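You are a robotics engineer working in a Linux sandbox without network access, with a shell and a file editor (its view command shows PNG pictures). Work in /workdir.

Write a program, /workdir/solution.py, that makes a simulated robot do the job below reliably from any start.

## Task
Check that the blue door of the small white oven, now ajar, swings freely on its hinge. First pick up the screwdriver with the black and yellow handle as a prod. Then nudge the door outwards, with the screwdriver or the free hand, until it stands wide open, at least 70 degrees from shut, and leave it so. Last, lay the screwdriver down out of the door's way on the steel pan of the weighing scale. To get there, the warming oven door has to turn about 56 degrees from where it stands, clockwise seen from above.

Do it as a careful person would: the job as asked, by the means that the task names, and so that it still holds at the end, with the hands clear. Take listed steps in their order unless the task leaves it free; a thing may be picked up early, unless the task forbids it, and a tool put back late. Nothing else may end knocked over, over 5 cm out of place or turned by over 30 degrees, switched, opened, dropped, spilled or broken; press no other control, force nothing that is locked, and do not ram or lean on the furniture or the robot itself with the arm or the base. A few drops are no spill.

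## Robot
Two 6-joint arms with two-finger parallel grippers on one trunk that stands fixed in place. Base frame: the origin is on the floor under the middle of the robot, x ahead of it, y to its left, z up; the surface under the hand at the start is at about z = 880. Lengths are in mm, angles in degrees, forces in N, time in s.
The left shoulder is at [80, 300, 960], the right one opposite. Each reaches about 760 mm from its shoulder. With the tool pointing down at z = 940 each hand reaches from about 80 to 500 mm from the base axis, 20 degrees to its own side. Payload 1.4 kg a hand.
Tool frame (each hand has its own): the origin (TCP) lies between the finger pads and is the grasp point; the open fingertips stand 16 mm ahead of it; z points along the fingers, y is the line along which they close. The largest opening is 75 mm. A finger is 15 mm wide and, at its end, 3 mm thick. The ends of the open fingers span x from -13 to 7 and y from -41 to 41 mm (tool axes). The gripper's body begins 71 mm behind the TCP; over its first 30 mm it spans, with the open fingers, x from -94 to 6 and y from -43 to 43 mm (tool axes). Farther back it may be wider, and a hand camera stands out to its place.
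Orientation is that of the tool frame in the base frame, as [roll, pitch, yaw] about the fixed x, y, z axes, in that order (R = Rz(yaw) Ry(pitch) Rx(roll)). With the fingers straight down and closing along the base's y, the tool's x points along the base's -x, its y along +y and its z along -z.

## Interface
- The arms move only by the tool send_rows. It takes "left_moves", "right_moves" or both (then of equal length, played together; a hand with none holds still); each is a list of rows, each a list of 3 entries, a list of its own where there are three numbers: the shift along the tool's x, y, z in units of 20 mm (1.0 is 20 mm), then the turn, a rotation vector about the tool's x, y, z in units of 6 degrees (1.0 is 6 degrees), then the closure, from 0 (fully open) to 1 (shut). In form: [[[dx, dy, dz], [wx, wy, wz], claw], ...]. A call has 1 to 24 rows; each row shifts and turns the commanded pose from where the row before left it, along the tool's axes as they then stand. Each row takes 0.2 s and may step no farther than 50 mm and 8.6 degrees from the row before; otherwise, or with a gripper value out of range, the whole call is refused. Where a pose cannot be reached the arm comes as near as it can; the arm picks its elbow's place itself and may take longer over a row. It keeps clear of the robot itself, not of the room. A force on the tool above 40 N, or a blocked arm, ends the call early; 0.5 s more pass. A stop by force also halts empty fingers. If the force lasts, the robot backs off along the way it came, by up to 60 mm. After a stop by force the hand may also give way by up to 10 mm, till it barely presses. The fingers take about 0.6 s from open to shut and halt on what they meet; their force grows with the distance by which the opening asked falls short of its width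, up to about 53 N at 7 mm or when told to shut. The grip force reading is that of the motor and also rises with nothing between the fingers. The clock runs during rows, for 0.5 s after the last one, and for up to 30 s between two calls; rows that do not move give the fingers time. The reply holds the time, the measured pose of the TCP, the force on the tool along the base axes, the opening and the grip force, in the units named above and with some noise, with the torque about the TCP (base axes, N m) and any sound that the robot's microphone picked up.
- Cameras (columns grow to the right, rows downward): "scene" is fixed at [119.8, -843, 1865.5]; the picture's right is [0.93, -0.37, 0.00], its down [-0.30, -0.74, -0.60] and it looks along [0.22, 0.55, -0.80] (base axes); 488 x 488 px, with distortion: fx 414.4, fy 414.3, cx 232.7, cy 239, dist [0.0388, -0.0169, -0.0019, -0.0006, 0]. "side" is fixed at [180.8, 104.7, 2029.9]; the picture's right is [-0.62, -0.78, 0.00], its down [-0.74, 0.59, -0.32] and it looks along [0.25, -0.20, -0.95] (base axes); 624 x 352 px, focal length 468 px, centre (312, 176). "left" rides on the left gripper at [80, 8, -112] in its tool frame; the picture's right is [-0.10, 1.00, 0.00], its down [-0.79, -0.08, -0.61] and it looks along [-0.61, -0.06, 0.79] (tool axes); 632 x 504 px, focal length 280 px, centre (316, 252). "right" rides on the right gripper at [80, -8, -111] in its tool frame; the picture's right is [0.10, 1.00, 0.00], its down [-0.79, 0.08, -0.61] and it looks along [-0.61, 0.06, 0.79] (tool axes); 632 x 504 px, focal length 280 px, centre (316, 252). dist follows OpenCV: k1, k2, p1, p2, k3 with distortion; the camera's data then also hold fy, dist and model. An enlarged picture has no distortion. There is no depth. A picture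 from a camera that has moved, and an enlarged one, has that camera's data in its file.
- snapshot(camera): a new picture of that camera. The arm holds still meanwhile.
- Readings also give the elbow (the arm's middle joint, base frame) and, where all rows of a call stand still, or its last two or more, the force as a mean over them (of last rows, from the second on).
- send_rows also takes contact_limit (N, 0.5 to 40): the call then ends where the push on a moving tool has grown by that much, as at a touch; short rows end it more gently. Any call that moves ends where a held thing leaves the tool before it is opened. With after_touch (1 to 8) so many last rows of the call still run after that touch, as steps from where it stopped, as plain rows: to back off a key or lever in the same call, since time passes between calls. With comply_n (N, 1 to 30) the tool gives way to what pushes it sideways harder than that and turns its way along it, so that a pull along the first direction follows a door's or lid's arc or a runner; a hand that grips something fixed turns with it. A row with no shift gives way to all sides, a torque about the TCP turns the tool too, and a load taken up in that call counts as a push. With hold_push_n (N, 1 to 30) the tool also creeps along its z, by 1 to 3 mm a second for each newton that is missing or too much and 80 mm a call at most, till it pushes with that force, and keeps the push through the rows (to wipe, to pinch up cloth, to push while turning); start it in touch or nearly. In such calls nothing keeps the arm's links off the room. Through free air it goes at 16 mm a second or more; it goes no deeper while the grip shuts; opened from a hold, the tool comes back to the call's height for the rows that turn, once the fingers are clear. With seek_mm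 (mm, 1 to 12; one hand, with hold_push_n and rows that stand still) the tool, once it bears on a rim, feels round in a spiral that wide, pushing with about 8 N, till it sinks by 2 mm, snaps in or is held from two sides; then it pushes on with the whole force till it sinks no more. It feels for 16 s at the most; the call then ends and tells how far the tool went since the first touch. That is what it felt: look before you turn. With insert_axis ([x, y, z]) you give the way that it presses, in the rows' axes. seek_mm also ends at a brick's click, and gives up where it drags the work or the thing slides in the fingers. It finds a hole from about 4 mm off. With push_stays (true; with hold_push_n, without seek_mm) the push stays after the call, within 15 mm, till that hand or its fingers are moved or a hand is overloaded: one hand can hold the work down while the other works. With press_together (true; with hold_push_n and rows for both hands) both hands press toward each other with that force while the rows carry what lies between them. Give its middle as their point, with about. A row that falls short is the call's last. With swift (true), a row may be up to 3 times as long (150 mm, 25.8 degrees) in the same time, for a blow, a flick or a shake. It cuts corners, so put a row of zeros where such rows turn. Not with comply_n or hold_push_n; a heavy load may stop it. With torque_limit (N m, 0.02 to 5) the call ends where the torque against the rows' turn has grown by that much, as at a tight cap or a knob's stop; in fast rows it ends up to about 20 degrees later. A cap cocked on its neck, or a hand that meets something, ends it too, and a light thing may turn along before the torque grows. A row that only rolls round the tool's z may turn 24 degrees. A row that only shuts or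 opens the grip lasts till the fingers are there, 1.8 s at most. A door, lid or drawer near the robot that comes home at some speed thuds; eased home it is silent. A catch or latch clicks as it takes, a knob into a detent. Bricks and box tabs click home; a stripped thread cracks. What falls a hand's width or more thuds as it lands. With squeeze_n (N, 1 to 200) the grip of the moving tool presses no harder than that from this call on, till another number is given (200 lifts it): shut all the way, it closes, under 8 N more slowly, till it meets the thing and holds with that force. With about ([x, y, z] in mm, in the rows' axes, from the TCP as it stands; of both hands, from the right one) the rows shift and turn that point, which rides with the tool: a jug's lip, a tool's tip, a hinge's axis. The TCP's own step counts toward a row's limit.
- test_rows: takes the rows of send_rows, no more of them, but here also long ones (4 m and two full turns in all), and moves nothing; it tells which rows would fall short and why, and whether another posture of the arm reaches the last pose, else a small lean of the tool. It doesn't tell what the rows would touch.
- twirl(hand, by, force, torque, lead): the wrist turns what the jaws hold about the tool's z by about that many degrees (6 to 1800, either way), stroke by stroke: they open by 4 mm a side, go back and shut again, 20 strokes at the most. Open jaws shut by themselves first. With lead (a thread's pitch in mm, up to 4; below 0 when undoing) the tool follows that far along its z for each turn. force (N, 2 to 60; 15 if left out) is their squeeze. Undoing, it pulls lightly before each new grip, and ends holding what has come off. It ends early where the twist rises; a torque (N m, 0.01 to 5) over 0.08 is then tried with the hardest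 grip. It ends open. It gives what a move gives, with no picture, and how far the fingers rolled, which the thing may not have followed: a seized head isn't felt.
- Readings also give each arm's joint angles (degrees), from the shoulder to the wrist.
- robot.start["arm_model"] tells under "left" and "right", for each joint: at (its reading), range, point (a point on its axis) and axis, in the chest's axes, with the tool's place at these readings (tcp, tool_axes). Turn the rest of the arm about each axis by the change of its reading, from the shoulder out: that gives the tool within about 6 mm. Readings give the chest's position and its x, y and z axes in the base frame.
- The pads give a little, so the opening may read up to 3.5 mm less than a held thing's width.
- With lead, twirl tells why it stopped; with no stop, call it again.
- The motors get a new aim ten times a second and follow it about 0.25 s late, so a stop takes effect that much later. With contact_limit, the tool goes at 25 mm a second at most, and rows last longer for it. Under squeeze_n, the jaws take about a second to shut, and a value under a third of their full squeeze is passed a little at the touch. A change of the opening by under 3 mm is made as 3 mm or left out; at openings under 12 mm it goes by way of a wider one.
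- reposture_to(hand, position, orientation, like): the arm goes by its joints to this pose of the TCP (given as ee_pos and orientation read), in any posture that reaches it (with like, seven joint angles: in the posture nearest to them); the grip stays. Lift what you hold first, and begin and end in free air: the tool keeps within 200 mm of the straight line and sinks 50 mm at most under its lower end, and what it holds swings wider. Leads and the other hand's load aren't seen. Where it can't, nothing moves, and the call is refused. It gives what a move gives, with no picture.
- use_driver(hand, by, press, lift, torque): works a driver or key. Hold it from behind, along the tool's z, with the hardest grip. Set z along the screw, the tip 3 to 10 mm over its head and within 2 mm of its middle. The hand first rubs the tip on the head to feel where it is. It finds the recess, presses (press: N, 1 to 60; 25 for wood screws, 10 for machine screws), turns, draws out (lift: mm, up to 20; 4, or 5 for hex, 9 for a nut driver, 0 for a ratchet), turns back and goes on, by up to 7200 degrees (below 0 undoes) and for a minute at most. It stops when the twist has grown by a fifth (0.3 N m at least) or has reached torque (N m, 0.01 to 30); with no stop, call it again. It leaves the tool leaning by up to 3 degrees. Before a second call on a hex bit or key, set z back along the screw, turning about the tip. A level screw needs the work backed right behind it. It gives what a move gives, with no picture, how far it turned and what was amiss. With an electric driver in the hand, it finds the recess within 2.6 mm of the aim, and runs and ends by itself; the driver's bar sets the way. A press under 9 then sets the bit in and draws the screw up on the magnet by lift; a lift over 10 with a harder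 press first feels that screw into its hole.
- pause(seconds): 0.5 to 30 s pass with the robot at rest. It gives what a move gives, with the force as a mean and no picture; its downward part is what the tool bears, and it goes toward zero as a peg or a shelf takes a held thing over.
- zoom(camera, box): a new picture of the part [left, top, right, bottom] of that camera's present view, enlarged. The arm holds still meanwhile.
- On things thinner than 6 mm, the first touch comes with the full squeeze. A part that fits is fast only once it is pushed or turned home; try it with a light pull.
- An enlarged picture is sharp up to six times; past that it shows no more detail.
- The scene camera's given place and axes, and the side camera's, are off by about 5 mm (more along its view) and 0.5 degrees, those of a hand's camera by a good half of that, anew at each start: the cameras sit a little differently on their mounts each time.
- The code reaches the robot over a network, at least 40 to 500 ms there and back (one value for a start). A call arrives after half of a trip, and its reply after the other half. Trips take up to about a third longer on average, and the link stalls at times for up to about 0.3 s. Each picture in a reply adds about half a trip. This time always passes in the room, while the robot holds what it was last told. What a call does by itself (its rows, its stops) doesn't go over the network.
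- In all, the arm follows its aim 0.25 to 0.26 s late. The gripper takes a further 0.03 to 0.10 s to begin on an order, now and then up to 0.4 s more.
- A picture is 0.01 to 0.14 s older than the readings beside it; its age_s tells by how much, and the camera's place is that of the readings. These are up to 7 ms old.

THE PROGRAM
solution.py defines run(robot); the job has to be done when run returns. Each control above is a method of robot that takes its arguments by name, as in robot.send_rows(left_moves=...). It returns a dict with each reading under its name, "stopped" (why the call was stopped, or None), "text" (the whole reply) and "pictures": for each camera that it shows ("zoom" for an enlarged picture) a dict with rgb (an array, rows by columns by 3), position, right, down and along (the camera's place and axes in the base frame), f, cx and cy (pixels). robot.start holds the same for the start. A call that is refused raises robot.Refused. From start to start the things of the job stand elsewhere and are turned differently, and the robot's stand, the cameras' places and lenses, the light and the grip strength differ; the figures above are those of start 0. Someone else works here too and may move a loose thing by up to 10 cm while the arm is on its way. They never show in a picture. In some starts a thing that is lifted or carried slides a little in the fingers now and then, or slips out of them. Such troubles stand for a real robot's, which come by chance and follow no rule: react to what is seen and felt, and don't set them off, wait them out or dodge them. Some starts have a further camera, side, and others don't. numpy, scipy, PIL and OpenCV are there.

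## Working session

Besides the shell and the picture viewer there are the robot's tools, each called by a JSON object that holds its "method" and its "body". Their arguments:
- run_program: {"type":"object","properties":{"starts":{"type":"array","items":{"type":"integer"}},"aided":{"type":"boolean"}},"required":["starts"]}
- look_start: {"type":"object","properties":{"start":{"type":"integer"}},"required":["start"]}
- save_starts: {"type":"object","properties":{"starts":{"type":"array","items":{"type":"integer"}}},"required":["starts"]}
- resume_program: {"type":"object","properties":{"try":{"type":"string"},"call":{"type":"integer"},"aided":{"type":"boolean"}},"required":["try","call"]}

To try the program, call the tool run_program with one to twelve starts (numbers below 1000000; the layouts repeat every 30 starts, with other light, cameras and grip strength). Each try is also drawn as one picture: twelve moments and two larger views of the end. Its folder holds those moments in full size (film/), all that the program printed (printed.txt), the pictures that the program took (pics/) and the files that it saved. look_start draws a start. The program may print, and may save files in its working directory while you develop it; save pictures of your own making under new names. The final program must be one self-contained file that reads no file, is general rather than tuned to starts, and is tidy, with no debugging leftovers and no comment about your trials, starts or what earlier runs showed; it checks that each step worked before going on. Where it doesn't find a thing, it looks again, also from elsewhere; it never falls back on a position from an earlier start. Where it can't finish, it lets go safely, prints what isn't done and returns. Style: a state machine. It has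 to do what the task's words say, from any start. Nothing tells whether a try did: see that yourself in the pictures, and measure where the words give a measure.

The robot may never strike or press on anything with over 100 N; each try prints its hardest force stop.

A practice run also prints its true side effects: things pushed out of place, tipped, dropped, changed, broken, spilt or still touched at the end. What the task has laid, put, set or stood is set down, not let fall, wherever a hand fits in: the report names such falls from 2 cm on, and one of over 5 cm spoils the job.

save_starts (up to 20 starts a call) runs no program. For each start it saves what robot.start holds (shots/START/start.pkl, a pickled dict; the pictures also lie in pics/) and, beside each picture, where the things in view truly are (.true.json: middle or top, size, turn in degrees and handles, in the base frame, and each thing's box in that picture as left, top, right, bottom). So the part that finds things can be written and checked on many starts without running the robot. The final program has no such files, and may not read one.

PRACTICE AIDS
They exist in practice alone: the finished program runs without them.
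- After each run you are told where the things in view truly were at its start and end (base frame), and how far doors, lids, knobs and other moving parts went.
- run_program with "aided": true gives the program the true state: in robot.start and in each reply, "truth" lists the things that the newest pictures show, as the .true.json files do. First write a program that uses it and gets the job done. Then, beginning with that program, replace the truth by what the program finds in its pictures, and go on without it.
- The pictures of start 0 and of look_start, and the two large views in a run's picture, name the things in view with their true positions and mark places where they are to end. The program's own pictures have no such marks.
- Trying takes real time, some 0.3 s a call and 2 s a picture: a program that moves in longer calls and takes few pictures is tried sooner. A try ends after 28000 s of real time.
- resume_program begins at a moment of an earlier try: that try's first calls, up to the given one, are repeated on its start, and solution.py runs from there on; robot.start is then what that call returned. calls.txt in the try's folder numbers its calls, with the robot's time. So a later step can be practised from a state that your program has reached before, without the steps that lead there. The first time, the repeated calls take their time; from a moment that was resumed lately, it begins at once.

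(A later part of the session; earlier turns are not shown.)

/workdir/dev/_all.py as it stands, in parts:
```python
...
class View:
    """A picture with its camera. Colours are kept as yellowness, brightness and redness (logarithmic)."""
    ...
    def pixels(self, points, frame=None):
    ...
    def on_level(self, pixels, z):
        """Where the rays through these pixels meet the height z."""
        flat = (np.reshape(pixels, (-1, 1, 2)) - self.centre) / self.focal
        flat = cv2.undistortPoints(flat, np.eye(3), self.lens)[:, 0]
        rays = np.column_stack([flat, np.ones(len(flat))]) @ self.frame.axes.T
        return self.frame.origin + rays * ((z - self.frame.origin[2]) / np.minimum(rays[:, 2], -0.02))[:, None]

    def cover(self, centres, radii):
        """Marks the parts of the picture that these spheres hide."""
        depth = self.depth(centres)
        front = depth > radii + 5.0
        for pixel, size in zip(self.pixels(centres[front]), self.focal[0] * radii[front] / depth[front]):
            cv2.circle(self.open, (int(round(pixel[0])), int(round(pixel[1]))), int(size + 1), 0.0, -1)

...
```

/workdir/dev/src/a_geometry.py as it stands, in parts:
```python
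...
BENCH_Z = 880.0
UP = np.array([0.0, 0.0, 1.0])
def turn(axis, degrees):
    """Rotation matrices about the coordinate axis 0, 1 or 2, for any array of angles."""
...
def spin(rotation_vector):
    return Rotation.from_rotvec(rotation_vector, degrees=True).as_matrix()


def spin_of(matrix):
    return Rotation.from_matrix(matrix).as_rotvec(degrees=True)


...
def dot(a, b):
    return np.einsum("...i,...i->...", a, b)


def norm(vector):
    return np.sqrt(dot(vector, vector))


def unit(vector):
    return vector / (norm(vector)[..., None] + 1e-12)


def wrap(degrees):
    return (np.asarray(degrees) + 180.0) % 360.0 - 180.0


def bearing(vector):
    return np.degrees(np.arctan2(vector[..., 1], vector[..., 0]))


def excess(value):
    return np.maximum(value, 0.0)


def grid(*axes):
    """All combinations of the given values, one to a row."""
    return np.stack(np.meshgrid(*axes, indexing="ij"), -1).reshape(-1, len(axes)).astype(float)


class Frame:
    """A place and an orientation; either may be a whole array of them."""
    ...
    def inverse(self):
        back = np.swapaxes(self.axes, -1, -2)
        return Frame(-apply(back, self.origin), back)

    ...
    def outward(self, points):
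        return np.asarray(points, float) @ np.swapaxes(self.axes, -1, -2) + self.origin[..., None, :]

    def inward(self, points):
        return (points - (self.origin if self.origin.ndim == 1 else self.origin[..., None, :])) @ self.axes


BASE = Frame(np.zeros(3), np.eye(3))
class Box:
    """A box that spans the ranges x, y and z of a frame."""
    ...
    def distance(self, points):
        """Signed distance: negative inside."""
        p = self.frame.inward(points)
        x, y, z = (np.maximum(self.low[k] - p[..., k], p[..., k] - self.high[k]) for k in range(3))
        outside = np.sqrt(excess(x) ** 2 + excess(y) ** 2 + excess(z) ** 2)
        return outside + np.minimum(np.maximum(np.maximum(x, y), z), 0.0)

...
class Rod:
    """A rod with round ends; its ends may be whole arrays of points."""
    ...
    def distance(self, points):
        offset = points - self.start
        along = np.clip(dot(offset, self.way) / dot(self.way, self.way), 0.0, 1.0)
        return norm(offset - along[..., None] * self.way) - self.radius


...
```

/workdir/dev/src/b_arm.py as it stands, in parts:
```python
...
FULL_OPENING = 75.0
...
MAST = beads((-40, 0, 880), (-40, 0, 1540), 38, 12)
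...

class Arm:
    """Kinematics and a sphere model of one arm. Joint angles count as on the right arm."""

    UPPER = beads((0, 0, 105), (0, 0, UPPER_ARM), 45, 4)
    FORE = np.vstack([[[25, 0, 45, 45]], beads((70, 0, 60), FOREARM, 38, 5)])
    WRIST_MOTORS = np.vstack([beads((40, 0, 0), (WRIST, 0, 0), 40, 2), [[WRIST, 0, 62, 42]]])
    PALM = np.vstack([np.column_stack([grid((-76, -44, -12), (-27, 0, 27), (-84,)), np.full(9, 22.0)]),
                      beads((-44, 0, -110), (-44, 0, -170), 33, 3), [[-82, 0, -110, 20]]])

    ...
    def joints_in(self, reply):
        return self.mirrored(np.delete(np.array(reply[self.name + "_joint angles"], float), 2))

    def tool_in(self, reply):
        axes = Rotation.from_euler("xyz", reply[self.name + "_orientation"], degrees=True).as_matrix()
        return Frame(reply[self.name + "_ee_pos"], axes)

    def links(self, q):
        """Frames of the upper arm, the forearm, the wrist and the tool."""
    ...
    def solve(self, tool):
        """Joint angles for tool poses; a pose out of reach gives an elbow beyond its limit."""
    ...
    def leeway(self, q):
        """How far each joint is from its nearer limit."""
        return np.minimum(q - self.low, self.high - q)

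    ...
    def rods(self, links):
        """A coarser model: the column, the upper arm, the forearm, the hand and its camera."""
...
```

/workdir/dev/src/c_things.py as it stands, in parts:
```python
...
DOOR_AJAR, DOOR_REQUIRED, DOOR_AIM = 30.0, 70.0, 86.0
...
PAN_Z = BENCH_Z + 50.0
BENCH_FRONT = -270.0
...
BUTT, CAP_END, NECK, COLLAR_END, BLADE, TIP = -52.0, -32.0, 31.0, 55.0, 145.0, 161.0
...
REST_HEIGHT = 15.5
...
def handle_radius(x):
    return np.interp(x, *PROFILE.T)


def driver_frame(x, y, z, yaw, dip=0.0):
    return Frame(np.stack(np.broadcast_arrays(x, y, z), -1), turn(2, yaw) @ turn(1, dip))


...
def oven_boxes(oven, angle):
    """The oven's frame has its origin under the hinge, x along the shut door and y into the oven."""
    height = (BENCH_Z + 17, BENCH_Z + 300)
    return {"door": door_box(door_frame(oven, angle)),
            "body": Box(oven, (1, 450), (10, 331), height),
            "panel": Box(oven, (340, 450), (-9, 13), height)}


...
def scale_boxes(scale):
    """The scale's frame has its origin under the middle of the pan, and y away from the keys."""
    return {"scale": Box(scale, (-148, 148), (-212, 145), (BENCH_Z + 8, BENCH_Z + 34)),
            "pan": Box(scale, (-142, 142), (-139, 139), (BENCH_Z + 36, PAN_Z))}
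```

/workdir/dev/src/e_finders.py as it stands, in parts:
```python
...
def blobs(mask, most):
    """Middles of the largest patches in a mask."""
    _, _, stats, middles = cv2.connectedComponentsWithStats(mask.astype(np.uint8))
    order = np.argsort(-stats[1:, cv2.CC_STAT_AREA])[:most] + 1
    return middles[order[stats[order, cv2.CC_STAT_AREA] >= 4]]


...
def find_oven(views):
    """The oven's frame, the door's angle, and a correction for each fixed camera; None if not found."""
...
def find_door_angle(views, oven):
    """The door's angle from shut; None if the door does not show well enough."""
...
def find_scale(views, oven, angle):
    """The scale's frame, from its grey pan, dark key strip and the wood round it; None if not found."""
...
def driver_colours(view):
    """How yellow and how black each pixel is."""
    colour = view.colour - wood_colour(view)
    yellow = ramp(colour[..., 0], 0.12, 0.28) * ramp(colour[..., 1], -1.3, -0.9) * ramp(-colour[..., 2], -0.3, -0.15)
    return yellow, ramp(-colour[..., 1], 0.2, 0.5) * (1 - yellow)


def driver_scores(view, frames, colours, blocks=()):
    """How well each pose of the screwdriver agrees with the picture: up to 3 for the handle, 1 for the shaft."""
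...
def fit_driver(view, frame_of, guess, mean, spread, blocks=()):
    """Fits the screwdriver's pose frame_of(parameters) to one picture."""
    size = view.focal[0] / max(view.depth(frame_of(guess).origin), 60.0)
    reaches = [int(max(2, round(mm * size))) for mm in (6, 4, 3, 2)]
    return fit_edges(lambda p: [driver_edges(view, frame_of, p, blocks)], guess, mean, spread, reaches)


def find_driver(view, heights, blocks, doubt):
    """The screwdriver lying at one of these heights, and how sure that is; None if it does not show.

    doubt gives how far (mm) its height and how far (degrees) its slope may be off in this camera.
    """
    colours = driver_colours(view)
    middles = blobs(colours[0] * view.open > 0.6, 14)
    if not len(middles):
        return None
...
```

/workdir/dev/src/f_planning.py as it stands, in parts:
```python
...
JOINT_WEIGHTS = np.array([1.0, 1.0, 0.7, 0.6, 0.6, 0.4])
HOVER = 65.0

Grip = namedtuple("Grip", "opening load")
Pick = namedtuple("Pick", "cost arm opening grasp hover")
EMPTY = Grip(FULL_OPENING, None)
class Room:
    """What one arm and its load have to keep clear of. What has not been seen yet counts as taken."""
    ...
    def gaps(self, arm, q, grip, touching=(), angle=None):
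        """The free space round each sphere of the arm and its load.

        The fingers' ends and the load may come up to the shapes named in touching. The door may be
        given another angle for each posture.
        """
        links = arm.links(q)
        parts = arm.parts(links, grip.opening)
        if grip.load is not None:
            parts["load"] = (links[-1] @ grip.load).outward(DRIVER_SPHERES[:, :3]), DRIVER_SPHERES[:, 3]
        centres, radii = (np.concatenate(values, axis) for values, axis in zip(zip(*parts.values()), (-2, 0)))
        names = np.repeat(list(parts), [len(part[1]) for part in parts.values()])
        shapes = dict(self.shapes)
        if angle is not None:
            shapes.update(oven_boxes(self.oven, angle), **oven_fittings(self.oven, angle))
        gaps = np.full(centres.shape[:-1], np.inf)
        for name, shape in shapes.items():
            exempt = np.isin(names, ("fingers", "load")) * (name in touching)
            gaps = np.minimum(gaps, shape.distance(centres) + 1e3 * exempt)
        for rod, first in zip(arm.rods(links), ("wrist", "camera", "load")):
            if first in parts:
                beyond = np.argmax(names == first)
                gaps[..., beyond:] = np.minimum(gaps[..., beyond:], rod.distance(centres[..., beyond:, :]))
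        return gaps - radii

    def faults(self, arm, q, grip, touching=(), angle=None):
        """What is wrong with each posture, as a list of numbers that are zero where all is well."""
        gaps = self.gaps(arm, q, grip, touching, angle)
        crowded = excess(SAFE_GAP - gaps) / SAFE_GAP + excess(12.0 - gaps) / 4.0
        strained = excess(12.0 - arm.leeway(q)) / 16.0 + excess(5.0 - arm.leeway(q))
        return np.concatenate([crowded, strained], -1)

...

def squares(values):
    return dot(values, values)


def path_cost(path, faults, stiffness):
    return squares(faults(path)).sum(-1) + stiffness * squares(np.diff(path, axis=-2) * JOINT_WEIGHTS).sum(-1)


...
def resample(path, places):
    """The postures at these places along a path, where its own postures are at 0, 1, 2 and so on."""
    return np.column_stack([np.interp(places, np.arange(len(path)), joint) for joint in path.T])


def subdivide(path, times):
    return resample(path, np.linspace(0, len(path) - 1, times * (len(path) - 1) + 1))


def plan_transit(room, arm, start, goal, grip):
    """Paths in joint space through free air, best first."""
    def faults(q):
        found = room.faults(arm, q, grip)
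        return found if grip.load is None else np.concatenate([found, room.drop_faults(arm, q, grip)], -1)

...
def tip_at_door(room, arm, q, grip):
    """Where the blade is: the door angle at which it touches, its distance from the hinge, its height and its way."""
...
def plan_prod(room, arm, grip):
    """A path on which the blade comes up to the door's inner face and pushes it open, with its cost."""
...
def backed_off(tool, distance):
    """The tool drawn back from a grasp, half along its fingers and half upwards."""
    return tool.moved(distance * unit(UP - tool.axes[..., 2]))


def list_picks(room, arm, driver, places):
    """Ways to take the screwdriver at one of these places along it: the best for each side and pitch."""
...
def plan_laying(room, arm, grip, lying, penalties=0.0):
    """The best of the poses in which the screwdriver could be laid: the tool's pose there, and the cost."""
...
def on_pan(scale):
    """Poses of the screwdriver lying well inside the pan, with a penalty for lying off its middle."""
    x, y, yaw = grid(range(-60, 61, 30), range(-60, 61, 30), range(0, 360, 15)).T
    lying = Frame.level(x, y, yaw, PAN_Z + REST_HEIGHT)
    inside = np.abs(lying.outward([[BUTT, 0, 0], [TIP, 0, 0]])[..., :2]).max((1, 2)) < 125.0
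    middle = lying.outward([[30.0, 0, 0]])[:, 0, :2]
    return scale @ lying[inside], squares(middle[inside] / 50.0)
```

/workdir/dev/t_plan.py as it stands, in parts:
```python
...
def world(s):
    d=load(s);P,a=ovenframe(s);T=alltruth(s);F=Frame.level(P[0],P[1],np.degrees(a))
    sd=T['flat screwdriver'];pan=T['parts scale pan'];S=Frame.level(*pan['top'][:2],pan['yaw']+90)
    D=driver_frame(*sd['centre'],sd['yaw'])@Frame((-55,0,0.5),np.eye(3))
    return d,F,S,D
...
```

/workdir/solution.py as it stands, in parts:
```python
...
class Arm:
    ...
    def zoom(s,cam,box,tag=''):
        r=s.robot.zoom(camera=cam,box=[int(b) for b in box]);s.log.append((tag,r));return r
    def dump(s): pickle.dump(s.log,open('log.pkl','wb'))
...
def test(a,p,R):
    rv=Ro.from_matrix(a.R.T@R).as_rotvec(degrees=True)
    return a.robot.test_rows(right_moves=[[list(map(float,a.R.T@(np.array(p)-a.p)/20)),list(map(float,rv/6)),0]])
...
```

```bash
cd /workdir/dev; python3 - <<'EOF'
p='src/e_finders.py';s=open(p).read()
old=s[s.index('def find_driver(view, heights'):]
new='''def find_driver(view, supports, blocks, doubt):
    """The screwdriver lying on one of the supports (highest first), and how sure that is; None if it does not show.

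    doubt gives how far (mm) its height and how far (degrees) its slope may be off in this camera.
    """
    colours = driver_colours(view)
    middles = blobs(colours[0] * view.open > 0.6, 14)
    found = []
    for level, support in enumerate(supports if len(middles) else ()):
        height = support.high[2] + REST_HEIGHT
        for seed in view.on_level(middles, height + 5.0):
            offset, yaw = grid((-40.0, 41.0), range(0, 360, 5)).T
            poses = np.column_stack([seed[:2] - offset[:, None] * turn(2, yaw)[:, :2, 0], 0 * yaw + height, yaw])
            rests = support.distance(poses[:, :3]) < REST_HEIGHT + 10.0
            for higher in supports[:level]:
                rests &= higher.distance(poses[:, :3] * [1, 1, 0] + higher.high[2] * UP) > 0.0
            if rests.any():
                scores = driver_scores(view, driver_frame(*poses.T), colours, blocks) - 10.0 * ~rests
                found += [(scores[half].max(), poses[half][np.argmax(scores[half])]) for half in (offset < 0, offset > 0)]
    results = []
    for _, pose in sorted((item for item in found if item[0] > 0.0), key=lambda item: -item[0])[:5]:
        height = pose[2]
        for step in (1.0, 0.4):
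            sight = unit(pose[:3] - view.frame.origin)
            moves = grid((-6, -3, 0, 3, 6), (-6, -3, 0, 3, 6), (-1.5, 0, 1.5), (-4, -2, 0, 2, 4)) * step
            poses = pose + moves * [1, 1, 0, 1] + moves[:, 2:3] * doubt[0] * np.r_[sight, 0.0]
            pose = poses[np.argmax(driver_scores(view, driver_frame(*poses.T), colours, blocks))]
        mean = np.r_[pose[:2], height, pose[3], 0.0]
        p, share, count = fit_driver(view, lambda q: driver_frame(*q), np.r_[pose, 0.0], mean,
                                     (20.0, 20.0, doubt[0], 8.0, doubt[1]), blocks)
        score = driver_scores(view, driver_frame(*p), colours, blocks) + share
        if score > 2.2 and count >= 20:
            results.append((driver_frame(*p), float(score)))
    return max(results, key=lambda item: item[1], default=None)


def find_load(view, tool, load):
    """Where the screwdriver sits in the hand, starting from where it is thought to be; None if it does not show."""
    axis = load.axes[:, 0]

    def in_hand(p):
        slide, sink, tilt = np.moveaxis(np.asarray(p, float), -1, 0)
        shift = slide[..., None] * axis + sink[..., None] * np.cross(axis, (0.0, 1.0, 0.0))
        return Frame(shift, turn(1, tilt)) @ load

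    colours = driver_colours(view)
    poses = grid(range(-24, 25, 4), range(-9, 10, 3), range(-30, 31, 3))
    scores = driver_scores(view, tool @ in_hand(poses), colours) - squares(poses / (40.0, 20.0, 50.0))
    best = poses[np.argmax(scores)]
    p, share, count = fit_driver(view, lambda q: tool @ in_hand(q[:3]).moved((0.0, q[3], 0.0)),
                                 np.r_[best, 0.0], np.r_[best, 0.0], (5.0, 4.0, 4.0, 2.0))
    print("  load fit", best, p, round(float(share), 2), count, round(float(scores.max()), 2))  # DEBUG
    return in_hand(p[:3]) if share > 0.45 and count >= 12 else None


'''
s=s.replace(old,new)
open(p,'w').write(s)
p='src/f_planning.py';s=open(p).read()
s=s.replace('''def squares(values):
    return dot(values, values)


''','')
s+='''

def in_the_open(oven, arm):
    """Poses of the screwdriver on the free bench, with a penalty for being awkward for this arm to take."""
    x, y, yaw = grid(range(400, 561, 40), range(-210, -109, 33), range(0, 360, 15)).T
    lying = oven @ Frame.level(x, y, yaw, BENCH_Z + REST_HEIGHT)
    way = lying.origin - arm.foot
    askew = wrap(bearing(lying.axes[..., 0]) - bearing(way))
    return lying, (askew / 50.0) ** 2 + ((norm(way) - 400.0) / 70.0) ** 2 + excess(-190.0 - y) / 20.0


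def raised_postures(bearings):
    """Postures with the hand high and close in, its camera looking out and down."""
    return np.array([[angle, 0.0, 85.0, 80.0, 90.0, 0.0] for angle in bearings])


def standby_posture(room, arm, now, eye):
    """A raised posture that keeps the arm off the bench, off the door's sweep and out of the camera's way."""
    postures = raised_postures(np.arange(-90.0, 91.0, 10.0))
    costs = squares(room.faults(arm, postures, EMPTY)) + squares((postures - now)[:, :1] / 120.0)
    if room.oven is None:
        return postures[np.argmin(costs + squares((postures[:, :1] - 60.0 * arm.side) / 20.0))]
    centres, radii = join(arm.parts(arm.links(postures), FULL_OPENING))
    costs += squares(excess(radii + 60.0 - work_space(room.oven).distance(centres)) / 200.0)
    for point in room.oven.outward(grid(range(50, 951, 100), (-220, -120, -20), [PAN_Z])):
        costs += 0.3 * (Rod(eye, point, 10.0).distance(centres) < radii).any(-1)
    return postures[np.argmin(costs)]


def work_space(oven):
    """Where the door swings and the working hand goes."""
    return Box(oven, (-100, 950), (-380, 430), (0, 2000))


'''
s=s.replace('''        centres, radii = (np.concatenate(values, axis) for values, axis in zip(zip(*parts.values()), (-2, 0)))
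''','''        centres, radii = join(parts)
''')
open(p,'w').write(s)
p='src/a_geometry.py';s=open(p).read()
s=s.replace('''def norm(vector):
    return np.sqrt(dot(vector, vector))
''','''def squares(values):
    return dot(values, values)


def norm(vector):
    return np.sqrt(squares(vector))
''')
s=s.replace("dot(self.way, self.way)","squares(self.way)")
open(p,'w').write(s)
p='src/b_arm.py';s=open(p).read()
s=s.replace('''class Arm:''','''def join(parts):
    """All centres and all radii of several groups of spheres."""
    centres, radii = zip(*parts.values())
    return np.concatenate(centres, -2), np.concatenate(radii)


class Arm:''')
open(p,'w').write(s)
EOF
cat > src/g_rig.py <<'EOF'
# --------------------------------------------------------------------------- driving the robot

ROWS_PER_CALL = 22
BRISK, STEADY, GENTLE = 38.0, 26.0, 10.0  # mm a row


class Setback(Exception):
    """A step has not gone as planned."""


class Rig:
    """The robot's controls and its latest readings."""

    def __init__(self, robot):
        self.robot, self.reading = robot, robot.start
        self.arms = [Arm(name, robot.start) for name in ("right", "left")]
        self.fixed_cameras = [name for name in ("scene", "side") if name in robot.start["pictures"]]
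        self.corrections = {}
        self.closure = {arm: 0.0 for arm in self.arms}

    def other(self, arm):
        return self.arms[1 - self.arms.index(arm)]

    def joints(self, arm):
        return arm.joints_in(self.reading)

    def tool(self, arm):
        return arm.tool_in(self.reading)

    def opening(self, arm):
        return float(self.reading[arm.name + "_grip_width"])

    def view(self, camera, box=None):
        """A new picture, or an enlarged part of one, with the places marked where the robot is in the way."""
        if box is None:
            picture = self.robot.snapshot(camera=camera)["pictures"][camera]
        else:
            picture = self.robot.zoom(camera=camera, box=[int(side) for side in box])["pictures"]["zoom"]
        view = View(picture, self.corrections.get(camera, BASE))
        view.cover(MAST[:, :3], MAST[:, 3])
        for arm in self.arms:
            parts = arm.parts(arm.links(arm.solve(self.tool(arm))), self.opening(arm))
            if camera == arm.name:
                view.cover(*join({name: parts[name] for name in ("hand", "fingers")}))
            else:
                centres, radii = join({**parts, "column": (arm.foot + np.outer((-80, -40, 0, 50), UP), np.full(4, 46.0))})
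                view.cover(centres, radii + 6.0)
        return view

    def rows(self, arm, tools):
        steps = tools[:-1].inverse() @ tools[1:]
        return [[(shift / 20.0).tolist(), (rotation / 6.0).tolist(), self.closure[arm]]
                for shift, rotation in zip(steps.origin, spin_of(steps.axes))]

    def send(self, arm, rows, **options):
        """Plays the rows; returns why they were stopped, or None."""
        self.reading = self.robot.send_rows(**{arm.name + "_moves": rows}, **options)
        return self.reading["stopped"]

    def can_follow(self, arm, path):
        tools = arm.tool(resample(path, np.linspace(0, len(path) - 1, 25)))
        return "would fall short" not in self.robot.test_rows(**{arm.name + "_moves": self.rows(arm, tools)})["text"]

    def follow(self, arm, path, pace, **options):
        """Moves through the postures of a path, easing in and out; returns why it was stopped, or None.

        Each call's rows are reckoned from the measured pose, which takes out the joints' sag.
        """
        while True:
            path = subdivide(np.vstack([self.joints(arm), path]), 8)
            tools = arm.tool(path)
            steps = tools[:-1].inverse() @ tools[1:]
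            effort = np.r_[0.0, np.cumsum(np.maximum(norm(steps.origin), 5.0 * norm(spin_of(steps.axes))) / pace + 1e-9)]
            calls = np.ceil(1.2 * effort[-1] / ROWS_PER_CALL)
            time = np.linspace(0.0, 1.0, int(np.ceil(1.2 * effort[-1] / calls)) + 1)
            places = np.interp(effort[-1] / calls * (time - 0.03 * np.sin(2 * np.pi * time)), effort, range(len(path)))
            tools = arm.tool(resample(path, places))
            tools.origin[0], tools.axes[0] = self.tool(arm).origin, self.tool(arm).axes
            stopped = self.send(arm, self.rows(arm, tools), **options)
            if stopped:
                return stopped
            miss = tools[-1].inverse() @ self.tool(arm)
            print("  miss", self.tool(arm).origin - tools.origin[-1], spin_of(miss.axes), "F", self.reading[arm.name + "_ft_force"], "w", self.opening(arm), "t", self.reading["t"])  # DEBUG
            if norm(miss.origin) > 30.0 or norm(spin_of(miss.axes)) > 8.0:
                return "the hand did not arrive"
            if calls == 1:
                return None
            path = path[int(places[-1]) + 1:][::-8][::-1]

    def straight(self, arm, goal, pace, **options):
        """Moves the tool to a pose on a straight line; returns why it was stopped, or None."""
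        now = self.tool(arm)
        share = np.linspace(0.0, 1.0, 6)[1:, None]
        tools = Frame(now.origin + share * (goal.origin - now.origin), spin(share * spin_of(goal.axes @ now.axes.T)) @ now.axes)
        path = arm.solve(tools)
        if arm.leeway(path[-1]).min() < min(-2.0, arm.leeway(self.joints(arm)).min()):
            return "the pose is out of reach"
        return self.follow(arm, path, pace, **options)

    def set_opening(self, arm, opening):
        self.closure[arm] = float(np.clip(1.0 - opening / FULL_OPENING, 0.0, 1.0))
        self.send(arm, [[[0.0, 0.0, 0.0], [0.0, 0.0, 0.0], self.closure[arm]]] * 2)


EOF
cat > src/h_job.py <<'EOF'
# --------------------------------------------------------------------------------------- the job

HANDLE_PLACES, ALL_PLACES = (-12, 0, 12, 38), (-12, 0, 12, 38, 75, 100, 125)
DOOR_ENOUGH = DOOR_REQUIRED + 7.0
MOST_STATES, MOST_SETBACKS = 120, 10


def check(trouble):
    if trouble:
        raise Setback(trouble)


class Job:
    """The state machine: each state is a method that does one step, checks it and names the next state."""

    def __init__(self, robot):
        self.rig = Rig(robot)
        self.eye = np.asarray(robot.start["pictures"]["scene"]["position"], float)
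        self.oven = self.scale = self.driver = None
        self.angle, self.prodded = DOOR_AJAR, False
        self.arm = min(self.rig.arms, key=lambda arm: norm(arm.foot - self.eye))
        self.pick = self.grip = None
        self.to_relay = False
        self.searches = self.setbacks = 0

    def run(self):
        state = self.survey
        for _ in range(MOST_STATES):
            print(state.__name__)
            try:
                state = state()
            except (Setback, self.rig.robot.Refused) as trouble:
                print("Setback:", trouble)
                self.setbacks += 1
                state = self.recover if self.setbacks <= MOST_SETBACKS else self.give_up
            if state is None:
                return
        self.give_up()

    # What the states share.

    def room(self, arm):
        other = self.rig.other(arm)
        return Room(self.oven, self.angle, self.scale, other.rods(other.links(self.rig.joints(other))))

    def blocks(self):
        return list(oven_boxes(self.oven, self.angle).values())

    def supports(self):
        bench = Box(self.oven, (-20, 950), (BENCH_FRONT, 200), (0, BENCH_Z))
        return [bench] if self.scale is None else [*reversed(scale_boxes(self.scale).values()), bench]

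    def held(self, arm):
        return self.grip if self.grip and arm is self.arm else Grip(self.rig.opening(arm), None)

    def travel(self, arm, goal):
        """Takes an arm through free air to a posture."""
        grip = self.held(arm)
        for path in plan_transit(self.room(arm), arm, self.rig.joints(arm), goal, grip):
            if self.rig.can_follow(arm, path):
                return check(self.rig.follow(arm, path[1:], BRISK if grip.load is None else STEADY))
        raise Setback(f"no free way for the {arm.name} arm")

    def stand_by(self, arm):
        now = self.rig.joints(arm)
        posture = standby_posture(self.room(arm), arm, now, self.eye)
        if np.abs(posture - now).max() > 8.0:
            self.travel(arm, posture)

    def look_at_room(self):
        """Brings the oven, the door's angle and the scale up to date; returns the pictures."""
        views = [self.rig.view(camera) for camera in self.rig.fixed_cameras]
        if self.oven is None:
            found = find_oven(views)
            if found is None:
                return views
            self.oven, self.angle, corrections = found
            self.rig.corrections = dict(zip(self.rig.fixed_cameras, corrections))
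            for view, correction in zip(views, corrections):
                view.frame = correction @ view.frame
        else:
            self.seen_angle = find_door_angle(views, self.oven)
            print("  door", self.seen_angle, self.angle)  # DEBUG
            self.angle = self.angle if self.seen_angle is None else self.seen_angle
        self.scale = find_scale(views, self.oven, self.angle) or self.scale
        return views

    def look_for_driver(self, views):
        """The screwdriver as the fixed cameras show it, in enlarged pictures if need be."""
        def best(pictures):
            found = [find_driver(view, self.supports(), self.blocks(), (2.0, 1.5)) for view in pictures]
            return max(filter(None, found), key=lambda item: item[1], default=(None,))[0]

        def enlarged():
            for camera, view in zip(self.rig.fixed_cameras, views):
                for x in (250, 550, 800):
                    corners = view.pixels(self.oven.outward(grid((x - 230, x + 230), (-290, 130), [BENCH_Z])))
                    low, high = np.clip([corners.min(0), corners.max(0)], 0, view.size)
                    if (high - low).min() > 30:
                        yield self.rig.view(camera, [*low, *high])

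        return best(views) or best(enlarged())

    def look_from_hand(self):
        found = find_driver(self.rig.view(self.arm.name), self.supports(), self.blocks(), (10.0, 4.0))
        return found and found[0]

    def check_load(self):
        """Makes sure that the screwdriver is still in the hand, and sees how it sits there."""
        if self.rig.opening(self.arm) < 0.5 * self.grip.opening:
            raise Setback("the screwdriver has left the hand")
        load = find_load(self.rig.view(self.arm.name), self.rig.tool(self.arm), self.grip.load)
        self.grip = Grip(self.rig.opening(self.arm), load or self.grip.load)

    def lies_on_pan(self):
        ends = self.scale.inward(self.driver.outward([[BUTT, 0, 0], [TIP, 0, 0]]))
        return np.abs(ends[:, :2]).max() < 145.0 and self.driver.origin[2] > PAN_Z

    def door_is_open(self):
        return self.prodded and self.angle >= DOOR_ENOUGH

    def set_down(self, poses, penalties):
        """Lays the held screwdriver in the best of these poses, lets go and draws back."""
        arm, rig = self.arm, self.rig
        tool, cost = plan_laying(self.room(arm), arm, self.grip, poses, penalties)
        check(np.isinf(cost) and "no place to lay the screwdriver")
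        lying = tool @ self.grip.load
        self.travel(arm, arm.solve(tool.moved(0.7 * HOVER * UP)))
        self.check_load()
        tool = lying @ self.grip.load.inverse()
        check(rig.straight(arm, tool.moved(14.0 * UP), GENTLE))
        stopped = rig.straight(arm, tool.moved(-10.0 * UP), GENTLE / 3, contact_limit=6.0)
        print("  touch", stopped, rig.tool(arm).origin - tool.origin, rig.reading["text"])  # DEBUG
        self.let_go()

    def let_go(self):
        arm = self.arm
        self.rig.set_opening(arm, min(self.rig.opening(arm) + 24.0, FULL_OPENING))
        self.grip = None
        check(self.rig.straight(arm, backed_off(self.rig.tool(arm), HOVER), STEADY))

    # The states.

    def survey(self):
        views = self.look_at_room()
        self.driver = self.oven and self.look_for_driver(views)
        if self.driver is None or self.scale is None:
            return self.search
        self.searches = 0
        print("  driver", self.driver.origin, bearing(self.driver.axes[:, 0]), "scale", self.scale.origin, "oven", self.oven.origin)  # DEBUG
        return self.finish if self.door_is_open() and self.lies_on_pan() else self.choose

    def search(self):
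        """Gets the arms out of the cameras' way; after that, looks over the bench with a hand's camera."""
        self.searches += 1
        if self.searches <= 2:
            if self.oven is not None and self.searches == 1:
                self.arm = min(self.rig.arms, key=lambda arm: self.supports()[-1].distance(arm.foot))
            self.stand_by(self.arm if self.searches == 1 else self.rig.other(self.arm))
            return self.survey
        if self.oven is None or self.searches > 6:
            return self.give_up
        spot = self.oven.outward([[200.0 * (self.searches - 2), -120.0, 0.0]])[0]
        self.travel(self.arm, raised_postures([bearing(spot - self.arm.foot)])[0])
        self.driver = self.look_from_hand()
        return self.choose if self.driver and self.scale else self.survey

    def choose(self):
        """Picks the hand and the grasp that serve the rest of the job best, or else any grasp to shift it with."""
        self.driver = driver_frame(*self.driver.origin[:2], self.rest_height(), bearing(self.driver.axes[:, 0]))
        self.arm = min(self.rig.arms, key=lambda arm: norm(arm.foot - self.scale.origin - BENCH_Z * UP))
        other = self.rig.other(self.arm)
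        centres, radii = join(other.parts(other.links(self.rig.joints(other)), FULL_OPENING))
        if (work_space(self.oven).distance(centres) < radii + 30.0).any():
            self.stand_by(other)
        self.pick = choose_pick(self.room(self.arm), self.arm, self.driver, not self.door_is_open())
        self.to_relay = self.pick is None
        if self.to_relay:
            self.pick = choose_relay({arm: self.room(arm) for arm in self.rig.arms}, self.arm, self.driver)
            check(self.pick is None and "the screwdriver cannot be reached")
        print("  pick", self.pick.cost, self.pick.arm.name, self.pick.opening, self.pick.grasp.origin, self.pick.grasp.axes[:, 0], self.pick.grasp.axes[:, 2], self.to_relay)  # DEBUG
        return self.reach

    def rest_height(self):
        heights = np.array([support.high[2] for support in self.supports()]) + REST_HEIGHT
        return heights[np.argmin(np.abs(heights - self.driver.origin[2]))]

    def reach(self):
        self.finisher, self.arm = self.arm, self.pick.arm
        self.rig.set_opening(self.arm, self.pick.opening)
        self.travel(self.arm, self.arm.solve(self.pick.hover))
        return self.aim

    def aim(self):
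        """Brings the fingers over the screwdriver by the hand's own camera, in two steps."""
        for gap, allowed in ((0.5 * HOVER, 30.0), (0.0, 15.0)):
            seen = self.look_from_hand()
            check(seen is None and "the screwdriver is not under the hand")
            ends = [[BUTT, 0, 0], [COLLAR_END, 0, 0]]
            moved = norm(seen.outward(ends) - self.driver.outward(ends)).max()
            print("  seen", seen.origin - self.driver.origin, spin_of(seen.axes @ self.driver.axes.T))  # DEBUG
            self.driver = seen
            if moved > allowed:
                check(self.rig.straight(self.arm, self.pick.hover, STEADY) if gap == 0.0 else None)
                return self.choose
            if gap:
                check(self.rig.straight(self.arm, backed_off(seen @ self.pick.grasp, gap), GENTLE))
        return self.grasp

    def grasp(self):
        arm, rig = self.arm, self.rig
        tool = self.driver @ self.pick.grasp
        check(rig.straight(arm, tool, GENTLE))
        load = self.pick.grasp.inverse()
        rig.set_opening(arm, 0.0)
        print("  grip", rig.opening(arm), rig.reading[arm.name + "_grip_force"], rig.reading[arm.name + "_ft_force"], rig.tool(arm).origin - tool.origin)  # DEBUG
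        width = driver_width(self.pick.grasp.origin[0])
        check(not 0.6 * width - 2.0 < rig.opening(arm) < width + 6.0 and "the fingers have missed the screwdriver")
        self.grip = Grip(rig.opening(arm), load)
        check(rig.straight(arm, backed_off(rig.tool(arm), 0.7 * HOVER), GENTLE))
        self.check_load()
        if self.to_relay:
            return self.relay
        return self.lay if self.door_is_open() else self.prod

    def relay(self):
        """Lays the screwdriver on the free bench, where it can be taken better."""
        self.set_down(*in_the_open(self.oven, self.finisher))
        self.stand_by(self.arm)
        return self.survey

    def prod(self):
        arm, rig = self.arm, self.rig
        path, _ = plan_prod(self.room(arm), arm, self.grip)
        if path is None:
            self.finisher = arm
            return self.relay
        self.travel(arm, path[0])
        self.check_load()
        stopped = rig.follow(arm, path[1:], GENTLE)
        self.prodded = True
        self.angle = max(self.angle, float(tip_at_door(self.room(arm), arm, rig.joints(arm), self.grip)[0]))
        check(stopped)
        check(rig.follow(arm, path[-2:-4:-1], STEADY))
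        return self.check_door

    def check_door(self):
        self.check_load()
        self.look_at_room()
        return self.lay if self.door_is_open() else self.prod

    def lay(self):
        self.set_down(*on_pan(self.scale))
        self.stand_by(self.arm)
        return self.survey

    def finish(self):
        print(f"Done: the door stands {self.angle:.0f} degrees open and the screwdriver lies on the pan.")

    def recover(self):
        if self.grip and self.rig.opening(self.arm) > 0.5 * self.grip.opening:
            return self.check_door
        self.grip = None
        self.rig.set_opening(self.arm, 62.0)
        self.stand_by(self.arm)
        return self.survey

    def give_up(self):
        print("Not done")


def run(robot):
    Job(robot).run()
EOF
python3 - <<'EOF'
p='/workdir/dev/src/f_planning.py';s=open(p).read()
s=s.replace('''def raised_postures''','''def choose_pick(room, arm, driver, with_prod):
    """The grasp on the handle that is best for all that is left to do; None if no grasp will do."""
    best, least = None, np.inf
    for pick in list_picks(room, arm, driver, HANDLE_PLACES):
        if pick.cost + 1.0 > least:
            break
        grip = Grip(driver_width(pick.grasp.origin[0]), pick.grasp.inverse())
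        cost = pick.cost + plan_laying(room, arm, grip, *on_pan(room.scale))[1]
        if with_prod and cost < least:
            cost += plan_prod(room, arm, grip)[1]
        if cost < least:
            best, least = pick, cost
    return best


def choose_relay(rooms, finisher, driver):
    """A grasp, by either hand and anywhere on the screwdriver, to lay it where the finishing arm can take it."""
    def cost(pick):
        grip = Grip(driver_width(pick.grasp.origin[0]), pick.grasp.inverse())
        room = rooms[pick.arm]
        return 0.3 * pick.cost + plan_laying(room, pick.arm, grip, *in_the_open(room.oven, finisher))[1]

    costs = [(cost(pick), pick) for arm, room in rooms.items() for pick in list_picks(room, arm, driver, ALL_PLACES)]
    return min((item for item in costs if np.isfinite(item[0])), key=lambda item: item[0], default=(None, None))[1]


def raised_postures''')
s=s.replace("HOVER = 65.0\n","HOVER = 65.0\nHANDLE_PLACES, ALL_PLACES = (-12, 0, 12, 38), (-12, 0, 12, 38, 75, 100, 125)\n")
open(p,'w').write(s)
p='/workdir/dev/src/h_job.py';s=open(p).read()
s=s.replace("HANDLE_PLACES, ALL_PLACES = (-12, 0, 12, 38), (-12, 0, 12, 38, 75, 100, 125)\n","")
open(p,'w').write(s)
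p='/workdir/dev/src/c_things.py';s=open(p).read()
s=s.replace('''def driver_frame''','''def driver_width(x):
    return 2.0 * float(handle_radius(x)) if x < COLLAR_END else 7.0


def driver_frame''')
open(p,'w').write(s)
EOF
cat > debug_tail.py <<'EOF'


import pickle as _pk
np.set_printoptions(precision=1, suppress=True, linewidth=200)
class _Proxy:
    def __init__(s, robot):
        s._r = robot; s.start = robot.start; s.Refused = robot.Refused; s.log = []; s.last = {k: v for k, v in robot.start.items() if k != 'pictures'}; s.n = 0
    def __getattr__(s, name):
        f = getattr(s._r, name)
        def call(**kw):
            s.n += 1
            r = f(**kw)
            if name in ('snapshot', 'zoom'): s.log.append((s.n, name, kw, s.last, r))
            elif name == 'test_rows':
                if 'fall short' in r['text']: print('  test', r['text'][:300])
            else:
                s.last = r
                if r['stopped'] or 'reach' in r['text'] or 'sound' in r['text'] or 'heard' in r['text']: print('  call', s.n, 'stopped', r['stopped'], '|', [l for l in r['text'].split('\n') if not l.startswith(('left_', 'right_', 'chest', 't:'))])
            return r
        return call
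def run(robot):
    p = _Proxy(robot)
    try:
        Job(p).run()
    finally:
        _pk.dump((robot.start, p.log), open('log.pkl', 'wb'))
EOF
cat > build.py <<'EOF'
import sys,glob,re
src=''.join(open(f).read() for f in sorted(glob.glob('/workdir/dev/src/*.py')))
if len(sys.argv)>1 and sys.argv[1]=='final':
    src=''.join(l for l in src.splitlines(True) if not l.rstrip().endswith('# DEBUG'))
else:
    src+=open('/workdir/dev/debug_tail.py').read()
open('/workdir/solution.py','w').write(src);compile(src,'s','exec');print(len(src.splitlines()),'lines')
EOF
python3 build.py; cat > t_plan2.py <<'EOF'
from t_plan import *
for s in ([int(x) for x in sys.argv[1:]] or range(30)):
    d,F,S,D=world(s);R=Arm('right',d);L=Arm('left',d)
    ql=L.joints_in(d);qr=R.joints_in(d);eye=np.array(d['pictures']['scene']['position'])
    if s==5: ql=standby_posture(Room(F,30.,S,R.rods(R.links(qr))),L,ql,eye)
    room=Room(F,30.,S,L.rods(L.links(ql)));t0=time.time()
    pk=choose_pick(room,R,D,True);rel=''
    if pk is None: pk=choose_relay({R:room,L:Room(F,30.,S,R.rods(R.links(qr)))},R,D);rel='RELAY'
    if pk is None: print(s,'NONE');continue
    t1=time.time();g=pk.grasp;side='A' if g.axes[0,0]<0 else 'B'
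    p=next(plan_transit(room,R,qr,R.solve(pk.hover),Grip(pk.opening,None)),None) if pk.arm is R else 0;t2=time.time()
    sb=standby_posture(room,R,qr,eye);p2=next(plan_transit(room,R,qr,sb,EMPTY),None)
    print(s,rel,pk.arm.name,side,'pitch %3.0f roll %3.0f x %3.0f op %2.0f pick %.1f'%(np.degrees(np.arcsin(g.axes[0,2])),np.degrees(np.arcsin(abs(g.axes[2,1]))),g.origin[0],pk.opening,pk.cost),'transit',p is not None,'standby',sb[0],p2 is not None,'%.1f %.1f'%(t1-t0,t2-t1))
EOF
python3 t_plan2.py
```

```text
1446 lines
0  right A pitch -10 roll   8 x   0 op 62 pick 1.1 transit True standby 50.0 True 3.4 0.3
1  right A pitch -10 roll   8 x  12 op 62 pick 1.9 transit True standby 50.0 True 1.4 0.3
2  right A pitch  10 roll   0 x   0 op 62 pick 0.1 transit True standby 50.0 True 1.4 0.1
3  right A pitch  30 roll   0 x   0 op 62 pick 0.4 transit True standby 50.0 True 2.7 0.2
4  right A pitch  20 roll   0 x   0 op 62 pick 0.2 transit True standby 50.0 True 1.9 0.2
5 RELAY right B pitch -50 roll  16 x  75 op 62 pick 26.5 transit True standby -50.0 True 0.2 0.2
6  right B pitch -20 roll   0 x   0 op 62 pick 0.2 transit True standby 40.0 True 1.1 0.1
7  right A pitch  30 roll   0 x   0 op 62 pick 0.5 transit True standby 50.0 True 1.1 0.1
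8  right A pitch  10 roll   0 x   0 op 62 pick 0.1 transit True standby 50.0 True 2.5 0.2
9  right A pitch  30 roll   8 x -12 op 62 pick 2.1 transit True standby 50.0 True 0.4 0.1
10  right B pitch   0 roll   8 x   0 op 62 pick 0.8 transit True standby 50.0 True 1.9 0.2
11  right B pitch -20 roll   0 x   0 op 62 pick 0.5 transit True standby 80.0 True 2.0 0.1
12  right B pitch -20 roll   0 x   0 op 62 pick 0.2 transit False standby 80.0 False 2.3 0.4
13  right B pitch -10 roll  16 x   0 op 62 pick 3.4 transit True standby 60.0 True 1.5 0.1
14  right A pitch  10 roll   0 x   0 op 62 pick 0.1 transit True standby 60.0 True 1.6 0.1
15  right A pitch  20 roll   0 x   0 op 62 pick 0.2 transit True standby 50.0 True 1.9 0.1
16  right A pitch -10 roll   8 x  38 op 62 pick 7.0 transit True standby 50.0 True 0.8 0.2
17  right B pitch -10 roll  16 x  12 op 62 pick 4.4 transit True standby 50.0 True 2.2 0.3
18  right A pitch  10 roll   0 x   0 op 62 pick 0.1 transit True standby 80.0 True 2.5 0.1
19  right B pitch -10 roll  16 x  12 op 62 pick 4.2 transit True standby 50.0 True 2.0 0.1
20  right A pitch  10 roll   0 x   0 op 62 pick 0.1 transit False standby 60.0 False 1.4 0.4
21 RELAY right B pitch -40 roll   8 x  12 op 48 pick 4.3 transit True standby 60.0 True 1.4 0.1
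22 NONE
23  right A pitch  20 roll   0 x   0 op 62 pick 0.2 transit True standby 50.0 True 1.3 0.1
24  right B pitch -10 roll   8 x  38 op 62 pick 8.2 transit True standby 50.0 True 1.5 0.1
25  right A pitch -10 roll   0 x   0 op 62 pick 0.2 transit True standby 50.0 True 3.5 0.1
26  right A pitch  40 roll   0 x   0 op 62 pick 0.8 transit True standby 50.0 True 1.6 0.1
27  right A pitch  30 roll   0 x   0 op 62 pick 0.6 transit True standby 50.0 True 1.8 0.2
28  right B pitch -10 roll  16 x   0 op 62 pick 3.3 transit True standby 60.0 True 1.9 0.1
29  right A pitch  30 roll   0 x   0 op 62 pick 0.4 transit True standby 50.0 True 1.7 0.2
```

```bash
cd /workdir/dev; wc -l src/*
```

```text
  153 src/a_geometry.py
  111 src/b_arm.py
   62 src/c_things.py
  147 src/d_views.py
  285 src/e_finders.py
  286 src/f_planning.py
  104 src/g_rig.py
  272 src/h_job.py
 1420 total
```

{"method": "run_program", "body": {"starts": [2], "aided": true}}

```text
start 2: the program ran to its end; ended at 103 s after 67 calls; force stops 0; side effects: none; picture: runs/005_start2/film.png
truly, at the start (base frame, mm): flat screwdriver middle [541.0, -312.0, 895.0], turned -27.0 degrees; warming oven door middle [753.0, -141.0, 1037.0], turned to 30.0 degrees (shut 0.0, open 100.0); parts scale pan top [325.0, -608.0, 930.0], turned 135.0 degrees; scale power key middle [156.0, -523.0, 914.0], slid to -0.0 (shut 0.0, open 2.0); scale tare key middle [120.0, -559.0, 914.0], slid to -0.0 (shut 0.0, open 2.0); parts scale middle [301.0, -583.0, 905.0], turned 135.0 degrees; skirted relay middle [71.0, -679.0, 903.0], turned 135.0 degrees; skirted relay middle [21.0, -728.0, 903.0], turned 135.0 degrees; relay test key middle [88.0, -795.0, 930.0], slid to -0.0 (shut 0.0, open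 2.0); relay tester middle [131.0, -838.0, 911.0], turned 135.0 degrees; middle checking bench drawer middle [119.0, -826.0, 757.0], slid to 0.0 (shut 0.0, open 465.0); red reject bin middle [506.0, -817.0, 942.0], turned 135.0 degrees; warming oven dial middle [622.0, -361.0, 985.0], turned to 0.0 degrees (shut 0.0, open 135.0)
truly, at the end (base frame, mm): flat screwdriver middle [328.0, -610.0, 945.0], turned -88.0 degrees; warming oven door middle [790.0, 15.0, 1037.0], turned to 86.4 degrees (shut 0.0, open 100.0); parts scale pan top [325.0, -608.0, 930.0], turned 135.0 degrees
truly, parts that move: warming oven door turns from 0 (shut) to 100 (open) degrees: 30 at the start, 30 to 86.4 on the way, 86.4 at the end; scale power key slides from 0 (shut) to 2 (open) mm: -0 at the start, -0 to -0 on the way, -0 at the end; scale tare key slides from 0 (shut) to 2 (open) mm: -0 at the start, -0 to -0 on the way, -0 at the end; relay test key slides from 0 (shut) to 2 (open) mm: -0 at the start, -0 to -0 on the way, -0 at the end; middle checking bench drawer slides from 0 (shut) to 465 (open) mm: 0 at the start, 0 to 0 on the way, 0 at the end; warming oven dial turns from 0 (shut) to 135 (open) degrees: 0 at the start, 0 to 0 on the way, 0 at the end; left checking bench drawer slides from 0 (shut) to 465 (open) mm: 0 at the start, 0 to 0 on the way, 0 at the end
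357876
lay
Setback: no free way for the right arm
recover
check_door
  load fit [ 8. -9.  0.] [ 8.3 -7.9 -5.4 -0.6] 0.37 49 3.21
  door 86.11847812429565 86.11188027639777
lay
  miss [-4.3 -8.7 -7.2] [-0.5  0.4  0.7] F [-4.3, -1.1, -5.8] w 30.2 t 78.8
  miss [ 1.5  2.5 13.3] [-0.7 -1.8  1.3] F [-5.8, 2.0, -3.2] w 30.2 t 83.3
  miss [ 1.5  3.  -2.6] [ 0.1  0.1 -0.2] F [0.9, -0.1, -1.1] w 30.2 t 87.9
  load fit [ 4. -6.  0.] [-0.6 -1.8  1.   1.8] 0.53 49 3.53
  miss [ 0.7  0.  -1.6] [0.3 1.  0.2] F [2.7, -1.4, 0.2] w 30.2 t 89.9
  call 60 stopped stopped in row 8 (right hand): the force on the tool changed by as much as was asked; the commanded pose now lies on the row's line, as far along as the tool got | ["right joints allow a turn about the tool's z of: [70.0, -170.0]", "stopped in row 8 (right hand): the force on the tool changed by as much as was asked; the commanded pose now lies on the row's line, as far along as the tool got"]
  touch stopped in row 8 (right hand): the force on the tool changed by as much as was asked; the commanded pose now lies on the row's line, as far along as the tool got [ 0.6 -0.4 -1.5] t: 92.2
left_ee_pos: [398.0, 300.2, 884.9]
left_orientation: [179.5, 0.2, 179.4]
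left_ft_force: [0.6, -0.3, 0.4]
left_wrist_torque: [0.01, 0.0, 0.01]
left_grip_width: 75.0
left_grip_force: 0.0
left_joint angles: [0.3, 26.8, 0.0, 93.2, 59.8, 90.5, -0.3]
left_elbow: [199.0, 299.1, 1196.2]
right_ee_pos: [325.2, -567.8, 948.9]
right_orientation: [179.5, 13.0, 89.7]
right_ft_force: [0.8, -1.8, 1.0]
right_wrist_torque: [0.02, -0.08, 0.01]
right_grip_width: 30.2
right_grip_force: 55.2
right_joint angles: [-46.0, 21.2, 0.0, 85.3, 63.7, 98.7, 43.5]
right_elbow: [139.9, -382.8, 1206.1]
right joints allow a turn about the tool's z of: [70.0, -170.0]
chest position: [-0.0, -0.1, 959.8]
chest axes: [[1.0, 0.0, 0.0], [0.0, 1.0, 0.0], [0.0, 0.0, 1.0]]
stopped in row 8 (right hand): the force on the tool changed by as much as was asked; the commanded pose now lies on the row's line, as far along as the tool got
  miss [-0.3 -1.3 -5.4] [-0.   0.1 -0.1] F [-2.7, 1.5, -2.8] w 54.2 t 95.1
  miss [ 5.7 -2.2 -0.6] [0.9 0.1 0.4] F [2.2, -0.7, 0.5] w 54.2 t 98.7
  miss [-2.3  2.3  0.8] [ 0.7 -0.4  0. ] F [2.9, 2.2, 1.6] w 54.2 t 101.8
survey
  door 86.1099737406603 86.11847812429565
  driver [ 325.7 -551.   945.4] -88.28187102852806 scale [ 324.6 -606.3    0. ] oven [916.4 -95.5   0. ]
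finish
Done: the door stands 86 degrees open and the screwdriver lies on the pan.
```

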